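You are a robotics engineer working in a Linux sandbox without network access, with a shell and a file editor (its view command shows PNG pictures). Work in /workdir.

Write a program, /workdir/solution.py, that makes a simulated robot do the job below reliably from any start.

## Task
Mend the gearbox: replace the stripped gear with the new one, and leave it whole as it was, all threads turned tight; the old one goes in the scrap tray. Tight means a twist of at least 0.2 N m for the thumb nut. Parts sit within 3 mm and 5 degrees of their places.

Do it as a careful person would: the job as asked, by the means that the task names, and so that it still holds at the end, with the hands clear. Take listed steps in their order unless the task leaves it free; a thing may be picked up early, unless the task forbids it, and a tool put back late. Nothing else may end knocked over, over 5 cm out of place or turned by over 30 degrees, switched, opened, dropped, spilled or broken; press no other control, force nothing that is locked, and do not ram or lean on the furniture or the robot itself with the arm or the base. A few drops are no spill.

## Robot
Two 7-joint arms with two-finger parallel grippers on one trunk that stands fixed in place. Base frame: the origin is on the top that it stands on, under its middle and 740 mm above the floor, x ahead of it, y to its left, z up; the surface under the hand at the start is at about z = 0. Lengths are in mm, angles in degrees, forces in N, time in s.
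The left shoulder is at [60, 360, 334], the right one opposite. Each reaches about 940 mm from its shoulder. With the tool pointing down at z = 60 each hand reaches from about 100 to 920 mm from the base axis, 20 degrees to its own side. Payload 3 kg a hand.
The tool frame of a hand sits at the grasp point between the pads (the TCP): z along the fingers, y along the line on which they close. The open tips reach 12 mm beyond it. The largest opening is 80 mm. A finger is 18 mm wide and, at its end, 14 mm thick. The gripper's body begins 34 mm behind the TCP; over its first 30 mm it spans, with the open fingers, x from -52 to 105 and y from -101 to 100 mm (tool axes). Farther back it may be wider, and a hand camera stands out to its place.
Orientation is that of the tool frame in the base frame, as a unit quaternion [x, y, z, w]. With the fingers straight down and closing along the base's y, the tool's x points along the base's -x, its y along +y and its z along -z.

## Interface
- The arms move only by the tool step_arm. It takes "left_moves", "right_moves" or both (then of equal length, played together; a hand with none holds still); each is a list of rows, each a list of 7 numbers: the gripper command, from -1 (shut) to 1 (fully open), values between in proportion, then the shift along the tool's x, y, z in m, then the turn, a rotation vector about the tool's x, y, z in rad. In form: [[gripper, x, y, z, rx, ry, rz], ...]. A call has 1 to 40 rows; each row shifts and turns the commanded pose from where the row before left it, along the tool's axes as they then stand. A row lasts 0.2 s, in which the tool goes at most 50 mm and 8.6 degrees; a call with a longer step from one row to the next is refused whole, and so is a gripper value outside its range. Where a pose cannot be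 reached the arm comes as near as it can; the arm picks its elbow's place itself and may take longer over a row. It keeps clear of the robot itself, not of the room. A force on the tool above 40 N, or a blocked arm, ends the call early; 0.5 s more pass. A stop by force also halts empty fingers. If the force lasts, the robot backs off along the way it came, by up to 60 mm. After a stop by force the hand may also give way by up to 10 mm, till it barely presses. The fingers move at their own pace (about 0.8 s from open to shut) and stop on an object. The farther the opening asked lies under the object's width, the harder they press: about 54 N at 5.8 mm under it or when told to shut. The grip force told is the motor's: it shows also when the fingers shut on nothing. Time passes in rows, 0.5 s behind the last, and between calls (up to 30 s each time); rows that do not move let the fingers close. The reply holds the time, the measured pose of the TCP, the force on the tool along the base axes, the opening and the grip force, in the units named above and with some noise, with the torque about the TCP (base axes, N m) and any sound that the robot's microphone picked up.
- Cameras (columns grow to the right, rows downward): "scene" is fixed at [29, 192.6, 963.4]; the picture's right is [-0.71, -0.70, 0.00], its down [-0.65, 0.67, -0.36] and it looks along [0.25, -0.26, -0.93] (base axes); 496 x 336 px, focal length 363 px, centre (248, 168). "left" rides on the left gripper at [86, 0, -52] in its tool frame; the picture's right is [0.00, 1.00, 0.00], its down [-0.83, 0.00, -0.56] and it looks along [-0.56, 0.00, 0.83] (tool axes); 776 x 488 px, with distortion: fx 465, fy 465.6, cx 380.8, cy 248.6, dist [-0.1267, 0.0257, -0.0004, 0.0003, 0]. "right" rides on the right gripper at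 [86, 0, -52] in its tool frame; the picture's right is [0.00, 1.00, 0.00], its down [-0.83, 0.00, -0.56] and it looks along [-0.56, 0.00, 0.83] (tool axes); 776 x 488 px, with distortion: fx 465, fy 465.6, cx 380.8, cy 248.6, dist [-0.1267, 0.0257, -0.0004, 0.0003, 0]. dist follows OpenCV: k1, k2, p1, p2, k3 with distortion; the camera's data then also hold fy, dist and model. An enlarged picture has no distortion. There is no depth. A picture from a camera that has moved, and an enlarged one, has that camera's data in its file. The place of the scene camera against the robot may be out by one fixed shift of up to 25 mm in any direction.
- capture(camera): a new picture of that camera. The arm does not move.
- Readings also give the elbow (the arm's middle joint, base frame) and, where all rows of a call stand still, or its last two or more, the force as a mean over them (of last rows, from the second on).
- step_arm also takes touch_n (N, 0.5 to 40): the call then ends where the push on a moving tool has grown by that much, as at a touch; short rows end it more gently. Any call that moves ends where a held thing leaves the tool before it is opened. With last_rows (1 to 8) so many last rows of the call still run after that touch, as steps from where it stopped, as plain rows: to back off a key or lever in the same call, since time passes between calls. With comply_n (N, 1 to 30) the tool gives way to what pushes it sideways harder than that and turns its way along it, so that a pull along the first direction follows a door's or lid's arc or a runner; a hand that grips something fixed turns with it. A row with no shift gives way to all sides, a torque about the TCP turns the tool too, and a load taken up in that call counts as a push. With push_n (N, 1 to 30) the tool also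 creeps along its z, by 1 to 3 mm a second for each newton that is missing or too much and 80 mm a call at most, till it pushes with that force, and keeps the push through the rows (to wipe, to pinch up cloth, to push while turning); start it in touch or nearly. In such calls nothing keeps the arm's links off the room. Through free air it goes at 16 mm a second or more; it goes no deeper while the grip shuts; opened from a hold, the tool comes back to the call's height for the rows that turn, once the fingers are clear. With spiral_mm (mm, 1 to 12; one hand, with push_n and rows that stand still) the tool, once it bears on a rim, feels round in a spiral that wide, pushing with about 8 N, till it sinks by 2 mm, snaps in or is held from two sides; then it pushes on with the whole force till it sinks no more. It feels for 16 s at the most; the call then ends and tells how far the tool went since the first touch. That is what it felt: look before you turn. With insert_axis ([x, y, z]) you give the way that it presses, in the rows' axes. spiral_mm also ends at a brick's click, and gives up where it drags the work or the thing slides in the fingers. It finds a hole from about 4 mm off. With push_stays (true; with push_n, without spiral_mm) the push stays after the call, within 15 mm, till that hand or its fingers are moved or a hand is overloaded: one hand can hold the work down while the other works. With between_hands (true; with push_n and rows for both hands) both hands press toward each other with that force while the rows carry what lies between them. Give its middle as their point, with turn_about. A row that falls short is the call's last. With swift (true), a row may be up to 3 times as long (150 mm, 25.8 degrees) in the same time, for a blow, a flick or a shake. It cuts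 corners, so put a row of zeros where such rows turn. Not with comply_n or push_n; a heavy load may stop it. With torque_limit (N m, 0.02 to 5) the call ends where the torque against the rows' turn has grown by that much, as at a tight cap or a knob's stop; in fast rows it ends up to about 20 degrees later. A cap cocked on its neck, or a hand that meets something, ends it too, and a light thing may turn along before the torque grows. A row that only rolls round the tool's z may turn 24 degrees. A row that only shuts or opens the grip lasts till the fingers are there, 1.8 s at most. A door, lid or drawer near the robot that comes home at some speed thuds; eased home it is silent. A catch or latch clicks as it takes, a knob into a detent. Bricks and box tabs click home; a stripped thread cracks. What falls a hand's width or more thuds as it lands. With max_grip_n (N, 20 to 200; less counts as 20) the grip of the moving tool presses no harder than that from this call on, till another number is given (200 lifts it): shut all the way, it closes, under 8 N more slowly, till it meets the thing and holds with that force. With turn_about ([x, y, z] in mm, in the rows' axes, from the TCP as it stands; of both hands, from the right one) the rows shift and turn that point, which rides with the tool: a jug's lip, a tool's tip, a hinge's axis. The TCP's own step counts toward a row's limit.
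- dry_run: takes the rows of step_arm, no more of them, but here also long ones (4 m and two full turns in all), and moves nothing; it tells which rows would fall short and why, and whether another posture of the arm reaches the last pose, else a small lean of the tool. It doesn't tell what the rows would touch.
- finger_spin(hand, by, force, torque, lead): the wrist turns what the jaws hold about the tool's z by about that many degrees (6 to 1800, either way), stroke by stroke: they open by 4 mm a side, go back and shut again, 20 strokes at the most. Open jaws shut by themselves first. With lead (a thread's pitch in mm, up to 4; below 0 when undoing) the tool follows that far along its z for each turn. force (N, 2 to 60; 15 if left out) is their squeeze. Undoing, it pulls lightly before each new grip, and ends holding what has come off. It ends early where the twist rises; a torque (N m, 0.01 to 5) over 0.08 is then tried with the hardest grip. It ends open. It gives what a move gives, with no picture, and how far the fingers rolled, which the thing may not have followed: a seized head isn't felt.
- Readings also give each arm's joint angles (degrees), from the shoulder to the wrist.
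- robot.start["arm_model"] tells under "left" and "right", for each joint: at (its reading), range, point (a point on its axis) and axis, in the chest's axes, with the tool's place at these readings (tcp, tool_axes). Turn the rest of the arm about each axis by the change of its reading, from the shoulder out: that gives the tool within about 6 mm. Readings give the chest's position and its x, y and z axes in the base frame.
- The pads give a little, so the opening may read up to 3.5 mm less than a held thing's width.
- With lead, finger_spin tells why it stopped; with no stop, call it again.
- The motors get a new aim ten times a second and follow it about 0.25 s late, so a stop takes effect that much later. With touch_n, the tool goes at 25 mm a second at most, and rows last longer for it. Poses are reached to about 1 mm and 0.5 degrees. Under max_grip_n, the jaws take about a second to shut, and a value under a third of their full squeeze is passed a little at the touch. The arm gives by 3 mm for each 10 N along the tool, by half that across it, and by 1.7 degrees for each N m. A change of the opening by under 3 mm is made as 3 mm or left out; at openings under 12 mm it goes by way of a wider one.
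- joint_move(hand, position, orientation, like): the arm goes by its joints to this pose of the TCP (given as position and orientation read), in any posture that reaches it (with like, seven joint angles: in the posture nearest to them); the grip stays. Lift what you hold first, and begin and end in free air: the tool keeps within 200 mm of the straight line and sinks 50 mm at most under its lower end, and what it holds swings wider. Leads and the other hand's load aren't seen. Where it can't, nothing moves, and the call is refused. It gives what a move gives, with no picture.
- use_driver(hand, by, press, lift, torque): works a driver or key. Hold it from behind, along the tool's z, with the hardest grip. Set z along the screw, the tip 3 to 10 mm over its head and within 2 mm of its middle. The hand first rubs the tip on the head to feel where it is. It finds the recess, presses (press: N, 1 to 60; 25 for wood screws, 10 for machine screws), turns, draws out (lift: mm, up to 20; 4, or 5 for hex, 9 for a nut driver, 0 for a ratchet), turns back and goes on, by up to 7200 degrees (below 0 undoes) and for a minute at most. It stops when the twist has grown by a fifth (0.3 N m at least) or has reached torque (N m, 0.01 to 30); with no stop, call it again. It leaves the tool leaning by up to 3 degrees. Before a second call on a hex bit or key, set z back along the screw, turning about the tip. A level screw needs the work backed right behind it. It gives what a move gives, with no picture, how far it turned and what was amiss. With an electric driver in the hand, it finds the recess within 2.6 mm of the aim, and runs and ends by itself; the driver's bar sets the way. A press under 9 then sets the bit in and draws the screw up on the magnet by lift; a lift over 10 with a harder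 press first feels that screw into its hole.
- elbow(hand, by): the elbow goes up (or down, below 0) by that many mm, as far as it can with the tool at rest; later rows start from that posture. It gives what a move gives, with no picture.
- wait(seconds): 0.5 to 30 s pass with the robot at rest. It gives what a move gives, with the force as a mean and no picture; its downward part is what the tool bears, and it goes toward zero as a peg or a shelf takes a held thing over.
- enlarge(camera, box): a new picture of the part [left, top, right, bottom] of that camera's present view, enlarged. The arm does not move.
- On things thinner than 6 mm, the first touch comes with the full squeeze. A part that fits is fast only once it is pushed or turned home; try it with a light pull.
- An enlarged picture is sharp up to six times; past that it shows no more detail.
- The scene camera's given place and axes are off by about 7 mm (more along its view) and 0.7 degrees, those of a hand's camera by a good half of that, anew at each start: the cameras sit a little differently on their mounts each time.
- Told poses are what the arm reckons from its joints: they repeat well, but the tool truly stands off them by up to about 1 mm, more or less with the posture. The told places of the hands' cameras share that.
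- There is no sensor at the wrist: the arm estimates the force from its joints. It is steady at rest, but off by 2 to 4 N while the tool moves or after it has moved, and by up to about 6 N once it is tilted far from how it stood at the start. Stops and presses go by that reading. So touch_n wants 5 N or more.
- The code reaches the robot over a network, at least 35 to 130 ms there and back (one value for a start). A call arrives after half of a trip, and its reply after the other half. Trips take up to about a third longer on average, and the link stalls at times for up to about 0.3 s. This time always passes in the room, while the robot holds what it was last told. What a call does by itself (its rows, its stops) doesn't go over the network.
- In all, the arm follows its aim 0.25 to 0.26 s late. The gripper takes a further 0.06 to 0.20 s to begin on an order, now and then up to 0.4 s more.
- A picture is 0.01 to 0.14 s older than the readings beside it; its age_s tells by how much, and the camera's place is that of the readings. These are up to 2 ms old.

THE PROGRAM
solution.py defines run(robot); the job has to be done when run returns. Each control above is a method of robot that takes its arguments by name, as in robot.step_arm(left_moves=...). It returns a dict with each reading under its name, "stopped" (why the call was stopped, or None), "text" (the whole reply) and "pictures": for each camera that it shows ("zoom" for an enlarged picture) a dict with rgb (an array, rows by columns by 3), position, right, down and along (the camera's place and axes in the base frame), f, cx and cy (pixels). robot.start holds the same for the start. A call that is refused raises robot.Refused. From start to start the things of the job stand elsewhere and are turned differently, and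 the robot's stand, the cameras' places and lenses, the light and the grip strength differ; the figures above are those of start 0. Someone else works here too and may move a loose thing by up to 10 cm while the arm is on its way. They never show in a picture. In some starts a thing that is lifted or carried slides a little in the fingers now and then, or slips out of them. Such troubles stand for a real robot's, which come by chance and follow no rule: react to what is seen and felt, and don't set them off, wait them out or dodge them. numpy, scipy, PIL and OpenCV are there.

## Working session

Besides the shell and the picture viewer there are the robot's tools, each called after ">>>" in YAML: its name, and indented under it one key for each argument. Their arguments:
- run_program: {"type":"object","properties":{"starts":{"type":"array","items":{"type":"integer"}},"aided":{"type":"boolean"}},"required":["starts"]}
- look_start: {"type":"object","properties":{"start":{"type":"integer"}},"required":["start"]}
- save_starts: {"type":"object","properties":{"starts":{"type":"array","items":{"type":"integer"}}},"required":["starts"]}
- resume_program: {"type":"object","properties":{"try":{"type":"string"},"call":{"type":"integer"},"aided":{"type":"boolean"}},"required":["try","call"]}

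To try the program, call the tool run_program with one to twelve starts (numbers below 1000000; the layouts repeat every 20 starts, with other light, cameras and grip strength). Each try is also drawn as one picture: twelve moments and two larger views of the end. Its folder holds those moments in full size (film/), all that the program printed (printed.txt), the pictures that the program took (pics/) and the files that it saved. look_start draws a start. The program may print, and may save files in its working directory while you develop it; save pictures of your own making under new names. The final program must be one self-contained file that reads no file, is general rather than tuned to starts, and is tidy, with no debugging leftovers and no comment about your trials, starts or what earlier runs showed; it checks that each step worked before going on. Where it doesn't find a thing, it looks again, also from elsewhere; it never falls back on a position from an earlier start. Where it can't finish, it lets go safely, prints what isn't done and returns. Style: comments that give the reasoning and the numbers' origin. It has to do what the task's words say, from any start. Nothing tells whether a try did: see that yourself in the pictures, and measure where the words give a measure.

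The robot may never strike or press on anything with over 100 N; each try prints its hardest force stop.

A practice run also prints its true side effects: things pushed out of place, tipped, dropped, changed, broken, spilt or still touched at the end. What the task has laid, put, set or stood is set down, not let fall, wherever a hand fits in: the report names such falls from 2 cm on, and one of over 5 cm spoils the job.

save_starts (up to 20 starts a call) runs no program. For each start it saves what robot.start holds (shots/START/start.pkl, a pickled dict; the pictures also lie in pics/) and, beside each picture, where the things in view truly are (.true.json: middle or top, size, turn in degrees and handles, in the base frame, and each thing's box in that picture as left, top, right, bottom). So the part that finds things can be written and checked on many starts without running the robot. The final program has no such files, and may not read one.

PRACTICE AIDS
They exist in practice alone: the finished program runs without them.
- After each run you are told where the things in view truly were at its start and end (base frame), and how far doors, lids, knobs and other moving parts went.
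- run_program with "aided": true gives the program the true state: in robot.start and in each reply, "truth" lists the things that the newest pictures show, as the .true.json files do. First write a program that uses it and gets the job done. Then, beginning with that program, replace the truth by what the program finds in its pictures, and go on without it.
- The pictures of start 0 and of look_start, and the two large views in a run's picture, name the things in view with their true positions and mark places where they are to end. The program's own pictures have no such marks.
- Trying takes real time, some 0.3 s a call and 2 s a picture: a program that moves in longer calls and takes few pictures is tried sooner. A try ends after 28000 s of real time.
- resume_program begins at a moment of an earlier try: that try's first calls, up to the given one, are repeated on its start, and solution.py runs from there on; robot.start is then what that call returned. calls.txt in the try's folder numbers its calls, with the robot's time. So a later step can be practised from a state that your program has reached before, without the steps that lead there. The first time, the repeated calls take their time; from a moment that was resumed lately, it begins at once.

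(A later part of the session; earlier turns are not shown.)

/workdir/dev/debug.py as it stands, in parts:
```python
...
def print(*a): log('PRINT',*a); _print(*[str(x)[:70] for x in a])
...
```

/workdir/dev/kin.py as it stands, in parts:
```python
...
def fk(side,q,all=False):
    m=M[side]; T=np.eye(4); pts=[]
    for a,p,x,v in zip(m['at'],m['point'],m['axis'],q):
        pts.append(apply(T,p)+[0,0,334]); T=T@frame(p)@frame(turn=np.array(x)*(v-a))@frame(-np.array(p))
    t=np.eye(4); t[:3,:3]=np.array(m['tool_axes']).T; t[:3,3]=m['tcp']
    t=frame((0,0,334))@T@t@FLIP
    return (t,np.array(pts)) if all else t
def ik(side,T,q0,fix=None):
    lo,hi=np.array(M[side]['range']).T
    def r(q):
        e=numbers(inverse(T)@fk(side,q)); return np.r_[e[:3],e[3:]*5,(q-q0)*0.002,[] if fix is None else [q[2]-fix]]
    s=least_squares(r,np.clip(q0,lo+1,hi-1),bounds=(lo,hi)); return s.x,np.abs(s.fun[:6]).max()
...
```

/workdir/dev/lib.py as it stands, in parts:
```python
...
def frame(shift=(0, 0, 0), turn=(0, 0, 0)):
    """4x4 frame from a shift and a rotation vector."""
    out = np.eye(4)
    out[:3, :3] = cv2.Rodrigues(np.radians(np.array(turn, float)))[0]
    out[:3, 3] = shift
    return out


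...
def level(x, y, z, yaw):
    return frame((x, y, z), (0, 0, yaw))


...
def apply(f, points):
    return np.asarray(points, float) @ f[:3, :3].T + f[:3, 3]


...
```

View /workdir/start0/pics/000_scene.png

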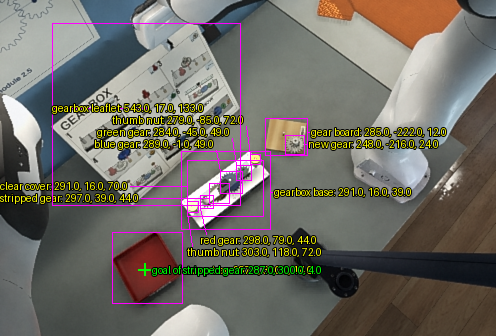

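View /workdir/runs/020_start2/film.png

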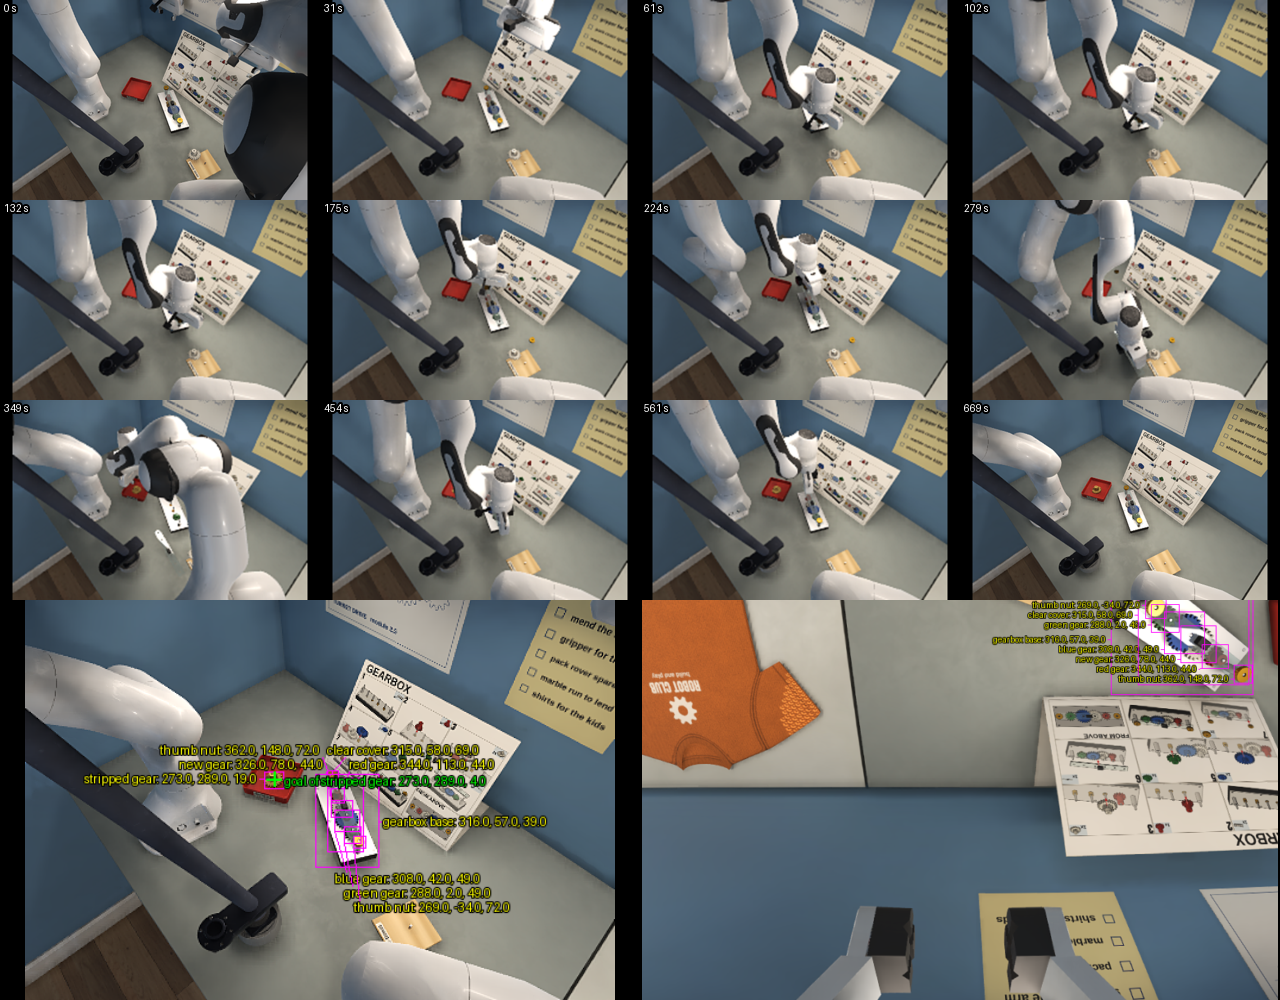

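```bash
cd /workdir && grep -v '^\[[0-9]* [0-9]*s\]    ' runs/020_start2/log.txt | cut -c1-170 | head -150
```

```text
[0 0s] SURVEY
[0 0s] PARK
[2 4s] SEARCH gearbox leaflet
[4 7s] LOOK 1
[4 7s]   find gearbox True [0.59] at [315.  55.  38.] err [-1.5 -0.9 -1.1] yaw 0.0 tilt 0.2/0   1.6s
[4 7s]   find leaflet True [0.58] at [493. 180. 132.] err [-32.6 139.3  -0.7] yaw 90.0 tilt 63.0/0   0.8s
[4 7s] CALIBRATE
[6 12s] LOOK 2
[6 12s]   see_box gearbox True [0.67, 'red[0.73]', 'str[0.57]', 'blu[0.69]', 'gre[0.58]', 'cov[0.5]', 'thu[0.82]', 'thu[0.71]'] at [316.  54.  37.] err [-0.3 -2.2 -1.7] y
[8 16s] LOOK 3
[8 16s]   see_box gearbox True [0.73, 'red[0.78]', 'str[0.67]', 'blu[0.63]', 'gre[0.65]', 'cov[0.58]', 'thu[0.8]', 'thu[0.8]'] at [313.  56.  38.] err [-3.3 -0.2 -0.8] ya
[10 20s] LOOK 4
[10 20s]   see_box gearbox True [0.7, 'red[0.62]', 'str[0.68]', 'blu[0.74]', 'gre[0.72]', 'cov[0.57]', 'thu[0.0]', 'thu[0.74]'] at [314.  60.  39.] err [-1.5  3.8 -0.5] y
[12 24s] LOOK 5
[12 24s]   see_box gearbox True [0.73, 'red[0.73]', 'str[0.67]', 'blu[0.64]', 'gre[0.62]', 'cov[0.76]', 'thu[0.72]', 'thu[0.74]'] at [318.  59.  38.] err [ 1.8  3.4 -1.2]
[12 24s] SEARCH scrap tray gear board new gear leaflet
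[14 31s] LOOK 6
[14 31s]   find scrap tray True [0.86] at [271. 290.   1.] err [-1.6  1.3 -2.8] yaw 90.4 tilt 0.2/None   0.5s
[14 31s]   find gear board True [0.83] at [ 219.  -228.     9.9] tilt 0.1   0.6s
[14 31s]   find new gear True [0.87, 0.29, 0.35, 0.34] at [ 224. -171.   21.] err [ 0.3 -0.9 -1.9] yaw 17.3 tilt 18.5/18   1.7s
[14 31s]   find leaflet True [0.89] at [500.  40. 135.] err [-26.   -0.6   1.8] yaw 89.2 tilt 62.2/0   0.9s
[14 31s] SET_ASIDE thumb nut
[14 31s] UNSCREW thumb nut
[16 38s] LOOK 7
[16 38s]   see_box gearbox True [0.74, 'red[0.0]', 'str[0.57]', 'blu[0.8]', 'gre[0.64]', 'cov[0.66]', 'thu[0.0]', 'thu[0.84]'] at [315.  57.  40.] err [-1.1  1.2  0.7] ya
[16 38s]   see_fitted thumb nut True [0.84] at [271. -35.  73.] err [-0.4  0.4  1.3] yaw 0.0 tilt 0.3/0 h -0.1  0.0s
[18 41s] STROKE_RANGE thumb nut
[18 41s]   -> [-226.9   13.1]
[20 46s] STROKE_RANGE thumb nut
[20 46s]   -> [-226.9   13.1]
[42 132s] PICK_UP thumb nut
[45 134s] LOOK 8
[45 134s]   see_held thumb nut True [0.85] at [269. -35.  88.] err [-0.7  0.5  1.5] yaw -0.0 tilt 0.9/0  [  -1.4    0.   -14.9   -0.7    0.4 -123.8] 0.1s
[45 134s] SET_DOWN thumb nut
[47 142s] FEEL_DOWN
[48 144s]   -> 1.4
[51 148s] LOOK 9
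[51 148s]   see_loose thumb nut True [0.76] at [ 336. -182.    9.] err [1.3 0.6 2.3] yaw 0.0 tilt 2.1/0   0.2s
[51 148s] SET_ASIDE thumb nut
[51 148s] UNSCREW thumb nut
[53 153s] LOOK 10
[53 153s]   see_box gearbox True [0.74, 'red[0.79]', 'str[0.67]', 'blu[0.66]', 'gre[0.78]', 'cov[0.71]', 'thu[0.78]'] at [317.  57.  39.] err [ 0.6 -0.5 -0.3] yaw -0.0 ti
[53 153s]   see_fitted thumb nut True [0.78] at [361. 148.  72.] err [0.4 0.2 0.1] yaw 0.0 tilt 0.0/0 h -0.0  0.0s
[55 156s] STROKE_RANGE thumb nut
[55 156s]   -> [-200.1   39.9]
[57 160s] STROKE_RANGE thumb nut
[57 160s]   -> [-200.1   39.9]
[79 242s] PICK_UP thumb nut
[82 245s] LOOK 11
[82 245s]   see_held thumb nut True [0.84] at [362. 149.  89.] err [ 0.  -0.   1.3] yaw 0.0 tilt 1.0/0  [   0.2   -0.   -14.5   -0.9    0.2 -151.2] 0.1s
[82 245s] SET_DOWN thumb nut
[84 251s] FEEL_DOWN
[85 253s]   -> 1.3
[88 256s] LOOK 12
[88 256s]   see_loose thumb nut True [0.82] at [447. 321.   9.] err [0.3 0.4 1.7] yaw 0.0 tilt 0.2/0   0.1s
[88 256s] SET_ASIDE cover
[90 260s] LOOK 13
[90 260s]   see_box gearbox True [0.74, 'red[0.76]', 'str[0.57]', 'blu[0.72]', 'gre[0.7]', 'cov[0.84]'] at [316.  58.  39.] err [0.1 0.6 0. ] yaw -0.2 tilt 0.3/0   0.5s
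[90 260s]   see_fitted cover True [0.84] at [316.  58.  70.] err [0.2 0.7 0. ] yaw -0.2 tilt 0.3/0 h 0.0  0.0s
[92 263s] PICK_UP cover
[95 266s] LOOK 14
[95 266s]   see_held cover True [0.8] at [317.  57.  90.] err [0.8 0.3 0. ] yaw -0.1 tilt 0.5/0  [  0.9  -2.5 -20.4   0.7  -0.6 -89.9] 0.1s
[95 266s] SET_DOWN cover
[97 277s] FEEL_DOWN
[98 279s]   -> 0.1
[101 281s] LOOK 15
[101 281s]   see_loose cover True [0.8] at [155. -84.  10.] err [-0.4 -1.   0.1] yaw -0.4 tilt 0.7/0   0.2s
[101 281s] SET_ASIDE blue gear
[103 287s] LOOK 16
[103 287s]   see_box gearbox True [0.78, 'red[0.9]', 'str[0.71]', 'blu[0.82]', 'gre[0.83]'] at [316.  58.  39.] err [ 0.2  0.6 -0.3] yaw -0.2 tilt 0.4/0   0.4s
[103 287s]   see_fitted blue gear True [0.82] at [309.  42.  49.] err [-0.5 -0.1  0.3] yaw 8.1 tilt 0.4/0 h 0.0  0.0s
[105 290s] PICK_UP blue gear
[108 294s] LOOK 17
[108 294s]   see_held blue gear True [0.84] at [308.  42.  79.] err [0.2 0.1 1.1] yaw -8.1 tilt 0.2/0  [ -0.3   0.  -23.    0.    0.2 -70.1] 0.2s
[108 294s] SET_DOWN blue gear
[110 300s] FEEL_DOWN
[111 302s]   -> 1.1
[114 304s] LOOK 18
[114 304s]   see_loose blue gear True [0.91] at [ 350. -267.   10.] err [0.  0.2 0.4] yaw -8.0 tilt 0.1/0   0.4s
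[114 304s] SCRAP stripped gear
[114 304s] PARK
[116 313s] CALIBRATE
[118 316s] LOOK 19
[118 316s]   see_box gearbox True [0.82, 'red[0.82]', 'str[0.75]', 'gre[0.78]'] at [319.  60.  32.] err [ 2.7  3.3 -6.8] yaw -0.4 tilt 0.9/0   0.4s
[120 319s] LOOK 20
[120 319s]   see_box gearbox True [0.86, 'red[0.85]', 'str[0.79]', 'gre[0.84]'] at [314.  61.  32.] err [-1.9  3.9 -6.9] yaw -0.1 tilt 0.5/0   0.4s
[122 323s] LOOK 21
[122 323s]   see_box gearbox True [0.83, 'red[0.83]', 'str[0.82]', 'gre[0.85]'] at [315.  56.  32.] err [-1.1 -0.6 -7. ] yaw -0.2 tilt 0.7/0   0.4s
[124 327s] LOOK 22
[124 327s]   see_box gearbox True [0.85, 'red[0.84]', 'str[0.79]', 'gre[0.86]'] at [316.  54.  32.] err [ 0.2 -2.8 -7.5] yaw -0.2 tilt 0.4/0   0.4s
[126 331s] LOOK 23
[126 331s]   see_box gearbox True [0.79, 'red[0.88]', 'str[0.82]', 'gre[0.83]'] at [317.  58.  39.] err [ 1.   1.  -0.4] yaw -0.3 tilt 0.5/0   0.3s
[126 331s]   see_fitted stripped gear True [0.82] at [327.  78.  44.] err [-2.1  2.2  0. ] yaw -0.4 tilt 0.5/0 h 0.0  0.0s
[128 334s] PICK_UP stripped gear
[132 341s] LOOK 24
[132 341s]   see_held stripped gear True [0.79, 0.79] at [271. 290. 150.] err [-0.6  2.4  0.8] yaw -0.6 tilt 0.1/0  [ -0.6   0.1 -32.9  -0.2  -0.2  99.9] 0.3s
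[132 341s]   see_tray scrap tray True [0.76] at [273. 292.   4.] err [-0.5  2.5 -0.3] yaw 90.1 tilt 0.2/None   0.1s
[132 341s] SET_DOWN stripped gear
[134 344s] FEEL_DOWN
[135 346s]   -> 0.8
[138 349s] LOOK 25
[138 349s]   see_loose stripped gear True [0.84, 0.84] at [272. 291.  20.] err [-0.9  2.4  0.7] yaw -0.1 tilt 0.1/0   0.7s
[138 349s] REFIT new gear
[138 349s] PARK
[142 364s] LOOK 26
[142 364s]   see_loose new gear True [0.85, 0.85] at [ 225. -170.   24.] err [ 0.7 -0.3  1.1] yaw -1.0 tilt 18.3/18   0.6s
[144 368s] PICK_UP new gear
[146 371s] SLIDE_ON new gear
[148 377s] LOOK 27
[148 377s]   see_held new gear True [0.8, 0.8] at [326.  78.  91.] err [-0.   0.2  1.5] yaw 0.1 tilt 2.1/2  [   0.3   -0.8  -34.1   -0.2   -2.  -131.7] 0.3s
[148 377s]   see_box gearbox True [0.78, 'red[0.89]', 'gre[0.88]'] at [317.  57.  39.] err [ 0.6  0.3 -0.2] yaw -0.2 tilt 0.3/0   0.2s
[150 379s] FEEL_DOWN
[152 385s]   -> 0.5
[156 388s] LOOK 28
[156 388s]   see_box gearbox True [0.8, 'red[0.84]', 'new[0.81]', 'gre[0.89]'] at [316.  57.  38.] err [ 0.5  0.2 -0.5] yaw -0.2 tilt 0.5/0   0.3s
[156 388s]   see_fitted new gear True [0.8] at [326.  77.  44.] err [ 0.5 -0.6 -0.2] yaw -0.4 tilt 0.5/0 h 0.2  0.0s
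[156 388s] REFIT blue gear
[158 392s] LOOK 29
[158 392s]   see_loose blue gear True [0.91] at [ 350. -267.   11.] err [0.3 0.1 0.6] yaw -8.0 tilt 0.1/0   0.4s
[160 395s] PICK_UP blue gear
[162 398s] SLIDE_ON blue gear
[164 402s] LOOK 30
[164 402s]   see_held blue gear True [0.86] at [308.  43.  85.] err [ 0.3 -0.4  0.8] yaw -7.6 tilt 0.9/1  [  0.4  -0.  -22.7   0.1  -0.1 129.9] 0.2s
[164 402s]   see_box gearbox True [0.79, 'red[0.89]', 'new[0.83]', 'gre[0.8]'] at [317.  58.  39.] err [0.5 0.8 0.1] yaw -0.3 tilt 0.4/0   0.3s
[166 404s] FEEL_DOWN
[167 408s]   -> 0.2
[170 410s] LOOK 31
[170 410s]   see_box gearbox True [0.76, 'red[0.84]', 'new[0.77]', 'blu[0.78]', 'gre[0.82]'] at [316.  58.  39.] err [ 0.2  0.6 -0. ] yaw -0.2 tilt 0.5/0   0.4s
[170 410s]   see_fitted blue gear True [0.78] at [309.  42.  50.] err [ 0.5 -0.1  0.6] yaw 8.1 tilt 0.5/0 h -0.3  0.0s
[170 410s] REFIT cover
[172 416s] LOOK 32
[172 416s]   see_loose cover True [0.83] at [155. -84.  10.] err [-0.4 -1.   0. ] yaw -0.4 tilt 0.7/0   0.2s
[174 419s] PICK_UP cover
[176 422s] SLIDE_ON cover
[178 428s] LOOK 33
[178 428s]   see_held cover True [0.82] at [318.  59.  98.] err [ 1.5 -0.5 -0.1] yaw 0.6 tilt 0.7/0  [  1.   -2.4 -20.5   1.3  -0.6 -90.2] 0.1s
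[178 428s]   see_box gearbox True [0.78, 'red[0.87]', 'new[0.8]', 'blu[0.87]', 'gre[0.86]'] at [316.  57.  39.] err [0.5 0.4 0.2] yaw -0.2 tilt 0.5/0   0.4s
[180 431s] FEEL_DOWN
[181 434s]   -> -1.0
[184 437s] LOOK 34
[184 437s]   see_box gearbox True [0.7, 'red[0.74]', 'new[0.67]', 'blu[0.69]', 'gre[0.72]', 'cov[0.88]'] at [316.  58.  39.] err [ 0.4  0.9 -0.2] yaw -0.4 tilt 0.5/0   0.
[184 437s]   see_fitted cover True [0.89] at [317.  58.  70.] err [ 0.5  0.1 -0.2] yaw -0.4 tilt 0.5/0 h -0.2  0.0s
[184 437s] SCREW_ON thumb nut
[186 440s] LOOK 35
[186 440s]   see_loose thumb nut True [0.84] at [ 335. -183.    8.] err [-0.2  0.5  0.9] yaw -0.0 tilt 0.6/0   0.1s
[188 443s] PICK_UP thumb nut
[190 446s] SLIDE_ON thumb nut
[192 450s] LOOK 36
[192 450s]   see_held thumb nut True [0.76] at [270. -33.  98.] err [-0.   0.1  1.3] yaw -0.0 tilt 1.0/0  [  0.1   0.1 -14.9   1.    0.7 100. ] 0.1s
[192 450s]   see_box gearbox True [0.58, 'red[0.0]', 'new[0.56]', 'blu[0.81]', 'gre[0.6]', 'cov[0.69]'] at [315.  58.  40.] err [-0.7  0.9  1. ] yaw -0.2 tilt 0.1/0   0.3
```

```bash
cd /workdir/dev && cat kin.py; ls ../runs/022_start3 ../runs/024_start6 | head -30; cat ../runs/024_start6/printed.txt | head -40; cat ../runs/023_start3/printed.txt | head -30
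```

```text
from off import *
M=pickle.load(open('/workdir/shots/0/start.pkl','rb'))['arm_model']
def fk(side,q,all=False):
    m=M[side]; T=np.eye(4); pts=[]
    for a,p,x,v in zip(m['at'],m['point'],m['axis'],q):
        pts.append(apply(T,p)+[0,0,334]); T=T@frame(p)@frame(turn=np.array(x)*(v-a))@frame(-np.array(p))
    t=np.eye(4); t[:3,:3]=np.array(m['tool_axes']).T; t[:3,3]=m['tcp']
    t=frame((0,0,334))@T@t@FLIP
    return (t,np.array(pts)) if all else t
def ik(side,T,q0,fix=None):
    lo,hi=np.array(M[side]['range']).T
    def r(q):
        e=numbers(inverse(T)@fk(side,q)); return np.r_[e[:3],e[3:]*5,(q-q0)*0.002,[] if fix is None else [q[2]-fix]]
    s=least_squares(r,np.clip(q0,lo+1,hi-1),bounds=(lo,hi)); return s.x,np.abs(s.fun[:6]).max()
if __name__=='__main__':
  for q in ([-54,25,48,153,-62,21,-4],[-40,32,81,153,-60,37,-72],[-65,12,108,157,-24,28,15],[-94,-10,146,157,21,16,-154],[-55,-18,133,142,28,29,-88],[-90,-65,141,61,39,65,-35],[16,18,56,138,-26,35,-57],[-114,48,150,152,-23,73,32]):
    q=np.array(q,float); T=fk('left',q); T2=T.copy(); T2[2,3]=max(200,T[2,3]); q,_=ik('left',T2,q)
    az=np.degrees(np.arctan2(T[1,3]-360,T[0,3]-60))
    g,e=ik('left',T2,np.array([-az,q[1]*(1 if abs(q[2])<90 else -1),0,q[3],0,q[5],wrap(heading(T)-az+45)-45]),0)
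    P=np.array([fk('left',q+(g-q)*s) for s in np.linspace(0,1,21)]); d=P[:,:3,3]-T2[:3,3]
    print(T2[:3,3].round(),q.round(),g.round(),'dev',d.min(0).round(),d.max(0).round(),'tilt',max(map(tilt,P)).round())
../runs/022_start3:
calls.txt
film
film.png
pics
printed.txt
solution.py

../runs/024_start6:
calls.txt
film
film.png
pics
printed.txt
solution.py
0 l [140.9 -26.9 139.7] yaw -179.8 tilt 0.1 w 33.0 j [-55   5 131 157  -9  27 -95] el [ 96 303 654] 
neutral l [379.8   0.4 250.3] yaw 0.1 tilt 0.0 w 33.0 j [-62  14 111 137 -17  49  61] el [149 365 648] 
elbow t=906.4 l [379.6   0.1 250.3] yaw 0.0 tilt 0.1 w 33.0 j [-74   9 123 137 -10  48  56] el [128 347 653] 
jm t=910.6 l [380.2   0.  250.1] yaw 0.1 tilt 0.3 w 33.0 j [ 43  -5   6 137   0  48  48] el [ 95 317 656] 
0]]
jm t=912.5 l [349.5 220.5 370.1] yaw 0.1 tilt 0.2 w 33.0 j [ 25 -43   1 152   0  71  25] el [-83 425 620] 
0.0, 1.0]]
park l [329.3 267.9 478.8] yaw -0.1 tilt 0.1 w 33.0 j [ 18 -50   0 139   0  90  18] el [-118  419  601] stopped in row 5 (left hand): the arm was blocked (forearm on something outside); the comm
gate l [350.2 219.5 369.9] yaw -0.1 tilt 0.1 w 33.0 j [ 20 -43   5 152   4  72  22] el [-90 406 620] 
jm t=918.2 l [379.8  -0.2 249.8] yaw -0.1 tilt 0.2 w 33.0 j [ 45  -5   3 138   0  48  48] el [ 96 318 656] 
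0.0, 1.0]]
hardest press of base, trunk or arm so far: 43 N
stops so far: 1
0 l [319.   15.1 121.4] yaw -152.5 tilt 0.8 w 26.9 j [-28  24  74 148 -43  33 -69] el [226 358 615] 
neutral l [379.2  -0.1 250.6] yaw 0.2 tilt 0.3 w 26.9 j [ -2  -8  50 138   8  48  43] el [ 71 297 654] 
elbow t=437.4 l [379.4   0.  250.2] yaw 0.1 tilt 0.3 w 26.9 j [ -2  -8  50 137   8  48  43] el [ 72 297 654] 
jm t=439.7 l [379.5  -0.3 250.6] yaw 0.2 tilt 0.4 w 26.9 j [ 45  -5   3 138   0  47  48] el [ 95 319 656] 
0]]
head pan, tilt: [19.9, 66.3]
jm t=441.6 l [349.9 220.3 369.6] yaw 0.0 tilt 0.3 w 26.9 j [ 25 -43   0 152   1  71  25] el [-82 426 621] 
0.0, 1.0]]
head pan, tilt: [19.9, 66.3]
park l [299.7 328.5 621. ] yaw -0.1 tilt 0.2 w 26.9 j [ 22 -47  -6 115  -5 112  16] el [-101  435  608] 
gate l [349.6 221.3 369.3] yaw 0.0 tilt 0.4 w 26.9 j [ 24 -43   1 152   1  72  25] el [-83 422 621] 
jm t=447.5 l [380.1  -0.2 250.2] yaw 0.1 tilt 0.3 w 26.9 j [ 46  -5   3 137   0  48  48] el [ 96 317 656] 
0.0, 1.0]]
head pan, tilt: [19.9, 66.3]
```

```bash
cd /workdir/dev && cat > k2.py <<'E'
from kin import *
def rep(side,T,q0,fix=None,tag=''):
    q,e=ik(side,T,np.array(q0,float),fix); _,P=fk(side,q,True)
    print(tag,side[0],q.round(),'err',round(e,2),'elbow',P[3].round(),'wrist',P[5].round(),P[6].round()); return q
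def path(side,a,b):
    R=[fk(side,a+(b-a)*s,True) for s in np.linspace(0,1,9)]
    print('   path',[tuple(r[0][:3,3].round().astype(int).tolist()) for r in R[::2]],'max|elbow y|',max(abs(r[1][3][1]) for r in R).round(),'max|wrist y|',max(abs(r[1][5][1]) for r in R).round())
for side,s in(('left',1),('right',-1)):
    n=rep(side,level(380,0,250,0),[48*s,0,0,135,0,45,48],0,'neutral')
    g=rep(side,level(370,345*s,370,0),[3*s,-30,0,150,0,60,3],0,'gate'); path(side,n,g)
    p=rep(side,level(300,345*s,620,0),g,0,'park')
    for x,z in((370,230),(400,230),(340,230)):
      for back in (7,67):
        for roll in (45,-45):
          T=frame((x,0,z),(-90*s,0,0))@frame((0,0,back),(0,0,-90*s+roll))
          best=None
          q=rep(side,T,[0,0,0,135,80*s,90,0],None,f'meet x{x} back{back} roll{roll} cam {apply(T,(-86,0,52)).round()}')
          if back==67 and x==370: path(side,n,q); path(side,g,q)
E
python k2.py
```

```text
neutral l [ 48.  -5.   0. 138.  -0.  47.  48.] err 0.0 elbow [ 97. 319. 656.] wrist [321.  66. 457.] [380.  -0. 350.]
gate l [  3. -46.  -0. 153.   0.  73.   3.] err 0.0 elbow [-109.  368.  614.] wrist [282. 349. 577.] [370. 345. 470.]
   path [(380, 0, 250), (414, 93, 293), (422, 187, 327), (405, 273, 353), (370, 345, 370)] max|elbow y| 390.0 max|wrist y| 349.0
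park l [  4. -47.   0. 116.   0. 111.   4.] err 0.0 elbow [-115.  371.  610.] wrist [212. 350. 827.] [300. 345. 720.]
meet x370 back7 roll45 cam [309.  59. 169.] l [  15.    4.   12.  155.  115.   80. -117.] err 0.0 elbow [155. 316. 643.] wrist [342. 214. 314.] [370. 107. 230.]
meet x370 back7 roll-45 cam [431.  59. 169.] l [  16.    4.   11.  155.  116.   80. -207.] err 0.0 elbow [155. 316. 643.] wrist [342. 214. 314.] [370. 107. 230.]
meet x370 back67 roll45 cam [309. 119. 169.] l [   9.    1.    8.  159.  106.   84. -116.] err 0.0 elbow [146. 335. 648.] wrist [342. 274. 313.] [370. 167. 230.]
   path [(380, 0, 250), (337, 50, 201), (303, 60, 189), (312, 52, 205), (370, 67, 230)] max|elbow y| 335.0 max|wrist y| 274.0
   path [(370, 345, 370), (350, 250, 308), (336, 165, 277), (343, 101, 259), (370, 67, 230)] max|elbow y| 368.0 max|wrist y| 349.0
meet x370 back67 roll-45 cam [431. 119. 169.] l [   9.    1.    8.  159.  106.   84. -206.] err 0.0 elbow [146. 335. 648.] wrist [342. 274. 313.] [370. 167. 230.]
   path [(380, 0, 250), (337, 50, 201), (303, 60, 189), (312, 52, 205), (370, 67, 230)] max|elbow y| 335.0 max|wrist y| 274.0
   path [(370, 345, 370), (350, 250, 308), (336, 165, 277), (343, 101, 259), (370, 67, 230)] max|elbow y| 368.0 max|wrist y| 349.0
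meet x400 back7 roll45 cam [339.  59. 169.] l [  15.    7.   11.  151.  113.   80. -115.] err 0.0 elbow [173. 315. 637.] wrist [370. 214. 313.] [400. 107. 230.]
meet x400 back7 roll-45 cam [461.  59. 169.] l [  16.    7.    9.  151.  113.   80. -205.] err 0.0 elbow [172. 314. 637.] wrist [370. 214. 313.] [400. 107. 230.]
meet x400 back67 roll45 cam [339. 119. 169.] l [   8.    5.    7.  155.  104.   84. -115.] err 0.0 elbow [165. 334. 642.] wrist [370. 274. 313.] [400. 167. 230.]
meet x400 back67 roll-45 cam [461. 119. 169.] l [   9.    5.    6.  155.  104.   84. -205.] err 0.0 elbow [165. 334. 642.] wrist [370. 274. 313.] [400. 167. 230.]
meet x340 back7 roll45 cam [279.  59. 169.] l [  15.    1.   15.  160.  118.   80. -118.] err 0.0 elbow [136. 318. 649.] wrist [314. 214. 314.] [340. 107. 230.]
meet x340 back7 roll-45 cam [401.  59. 169.] l [  15.    1.   14.  160.  118.   80. -208.] err 0.0 elbow [136. 318. 649.] wrist [314. 214. 314.] [340. 107. 230.]
meet x340 back67 roll45 cam [279. 119. 169.] l [   9.   -2.   10.  164.  108.   85. -118.] err 0.0 elbow [125. 336. 653.] wrist [314. 274. 314.] [340. 167. 230.]
meet x340 back67 roll-45 cam [401. 119. 169.] l [   8.   -2.   10.  164.  108.   85. -208.] err 0.0 elbow [125. 335. 653.] wrist [314. 274. 314.] [340. 167. 230.]
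neutral r [ 48.  -5.   0. 137.   0.  47.  48.] err 0.0 elbow [  97. -319.  656.] wrist [321. -66. 457.] [380.   0. 350.]
gate r [  3. -46.   0. 153.  -0.  73.   3.] err 0.0 elbow [-109. -368.  614.] wrist [ 282. -349.  577.] [ 370. -345.  470.]
   path [(380, 0, 250), (414, -93, 293), (422, -187, 327), (405, -273, 353), (370, -345, 370)] max|elbow y| 390.0 max|wrist y| 349.0
park r [  4. -47.   0. 116.  -0. 111.   4.] err 0.0 elbow [-114. -371.  610.] wrist [ 212. -351.  827.] [ 300. -345.  720.]
meet x370 back7 roll45 cam [431. -59. 169.] r [ 124.  -96. -117.  138. -129.  -13.  -31.] err 0.0 elbow [ 295. -576.  265.] wrist [ 391. -214.  144.] [ 370. -107.  230.]
meet x370 back7 roll-45 cam [309. -59. 169.] r [  13.    4.   15.  155.  115.   80. -117.] err 0.0 elbow [ 156. -317.  643.] wrist [ 342. -214.  314.] [ 370. -107.  230.]
meet x370 back67 roll45 cam [ 431. -119.  169.] r [ 118.  -87. -118.  140. -137.  -22.  -21.] err 0.0 elbow [ 272. -607.  309.] wrist [ 406. -274.  150.] [ 370. -167.  230.]
   path [(380, 0, 250), (498, -61, 445), (548, -145, 512), (536, -147, 404), (370, -67, 230)] max|elbow y| 630.0 max|wrist y| 357.0
   path [(370, -345, 370), (461, -390, 479), (540, -368, 497), (551, -232, 395), (370, -67, 230)] max|elbow y| 669.0 max|wrist y| 484.0
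meet x370 back67 roll-45 cam [ 309. -119.  169.] r [   8.    1.    9.  159.  106.   84. -116.] err 0.0 elbow [ 146. -335.  648.] wrist [ 342. -274.  313.] [ 370. -167.  230.]
   path [(380, 0, 250), (337, -50, 200), (303, -60, 189), (312, -52, 205), (370, -67, 230)] max|elbow y| 335.0 max|wrist y| 274.0
   path [(370, -345, 370), (350, -250, 308), (336, -165, 276), (343, -101, 258), (370, -67, 230)] max|elbow y| 368.0 max|wrist y| 349.0
meet x400 back7 roll45 cam [461. -59. 169.] r [ 128.  -92. -116.  132. -130.  -18.  -26.] err 0.0 elbow [ 313. -562.  288.] wrist [ 429. -214.  147.] [ 400. -107.  230.]
meet x400 back7 roll-45 cam [339. -59. 169.] r [  10.    7.   15.  151.  113.   79. -115.] err 0.0 elbow [ 174. -318.  637.] wrist [ 370. -214.  313.] [ 400. -107.  230.]
meet x400 back67 roll45 cam [ 461. -119.  169.] r [ 121.  -86. -117.  134. -137.  -26.  -16.] err 0.0 elbow [ 288. -594.  320.] wrist [ 442. -274.  153.] [ 400. -167.  230.]
meet x400 back67 roll-45 cam [ 339. -119.  169.] r [ 101.  -99. -114.  160.  -31.    7.  -39.] err 0.0 elbow [ 193. -647.  251.] wrist [ 312. -274.  221.] [ 400. -167.  230.]
meet x340 back7 roll45 cam [401. -59. 169.] r [ 125.  -87. -123.  156.  -76.  -21.  -86.] err 0.0 elbow [ 300. -580.  305.] wrist [ 282. -214.  164.] [ 340. -107.  230.]
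meet x340 back7 roll-45 cam [279. -59. 169.] r [  15.    1.   15.  160.  118.   80. -118.] err 0.0 elbow [ 137. -318.  649.] wrist [ 314. -214.  314.] [ 340. -107.  230.]
meet x340 back67 roll45 cam [ 401. -119.  169.] r [ 114.  -89. -120.  145. -137.  -18.  -24.] err 0.0 elbow [ 255. -619.  295.] wrist [ 371. -274.  148.] [ 340. -167.  230.]
meet x340 back67 roll-45 cam [ 279. -119.  169.] r [  10.   -2.    9.  164.  108.   85. -118.] err 0.0 elbow [ 126. -336.  653.] wrist [ 314. -274.  314.] [ 340. -167.  230.]
```

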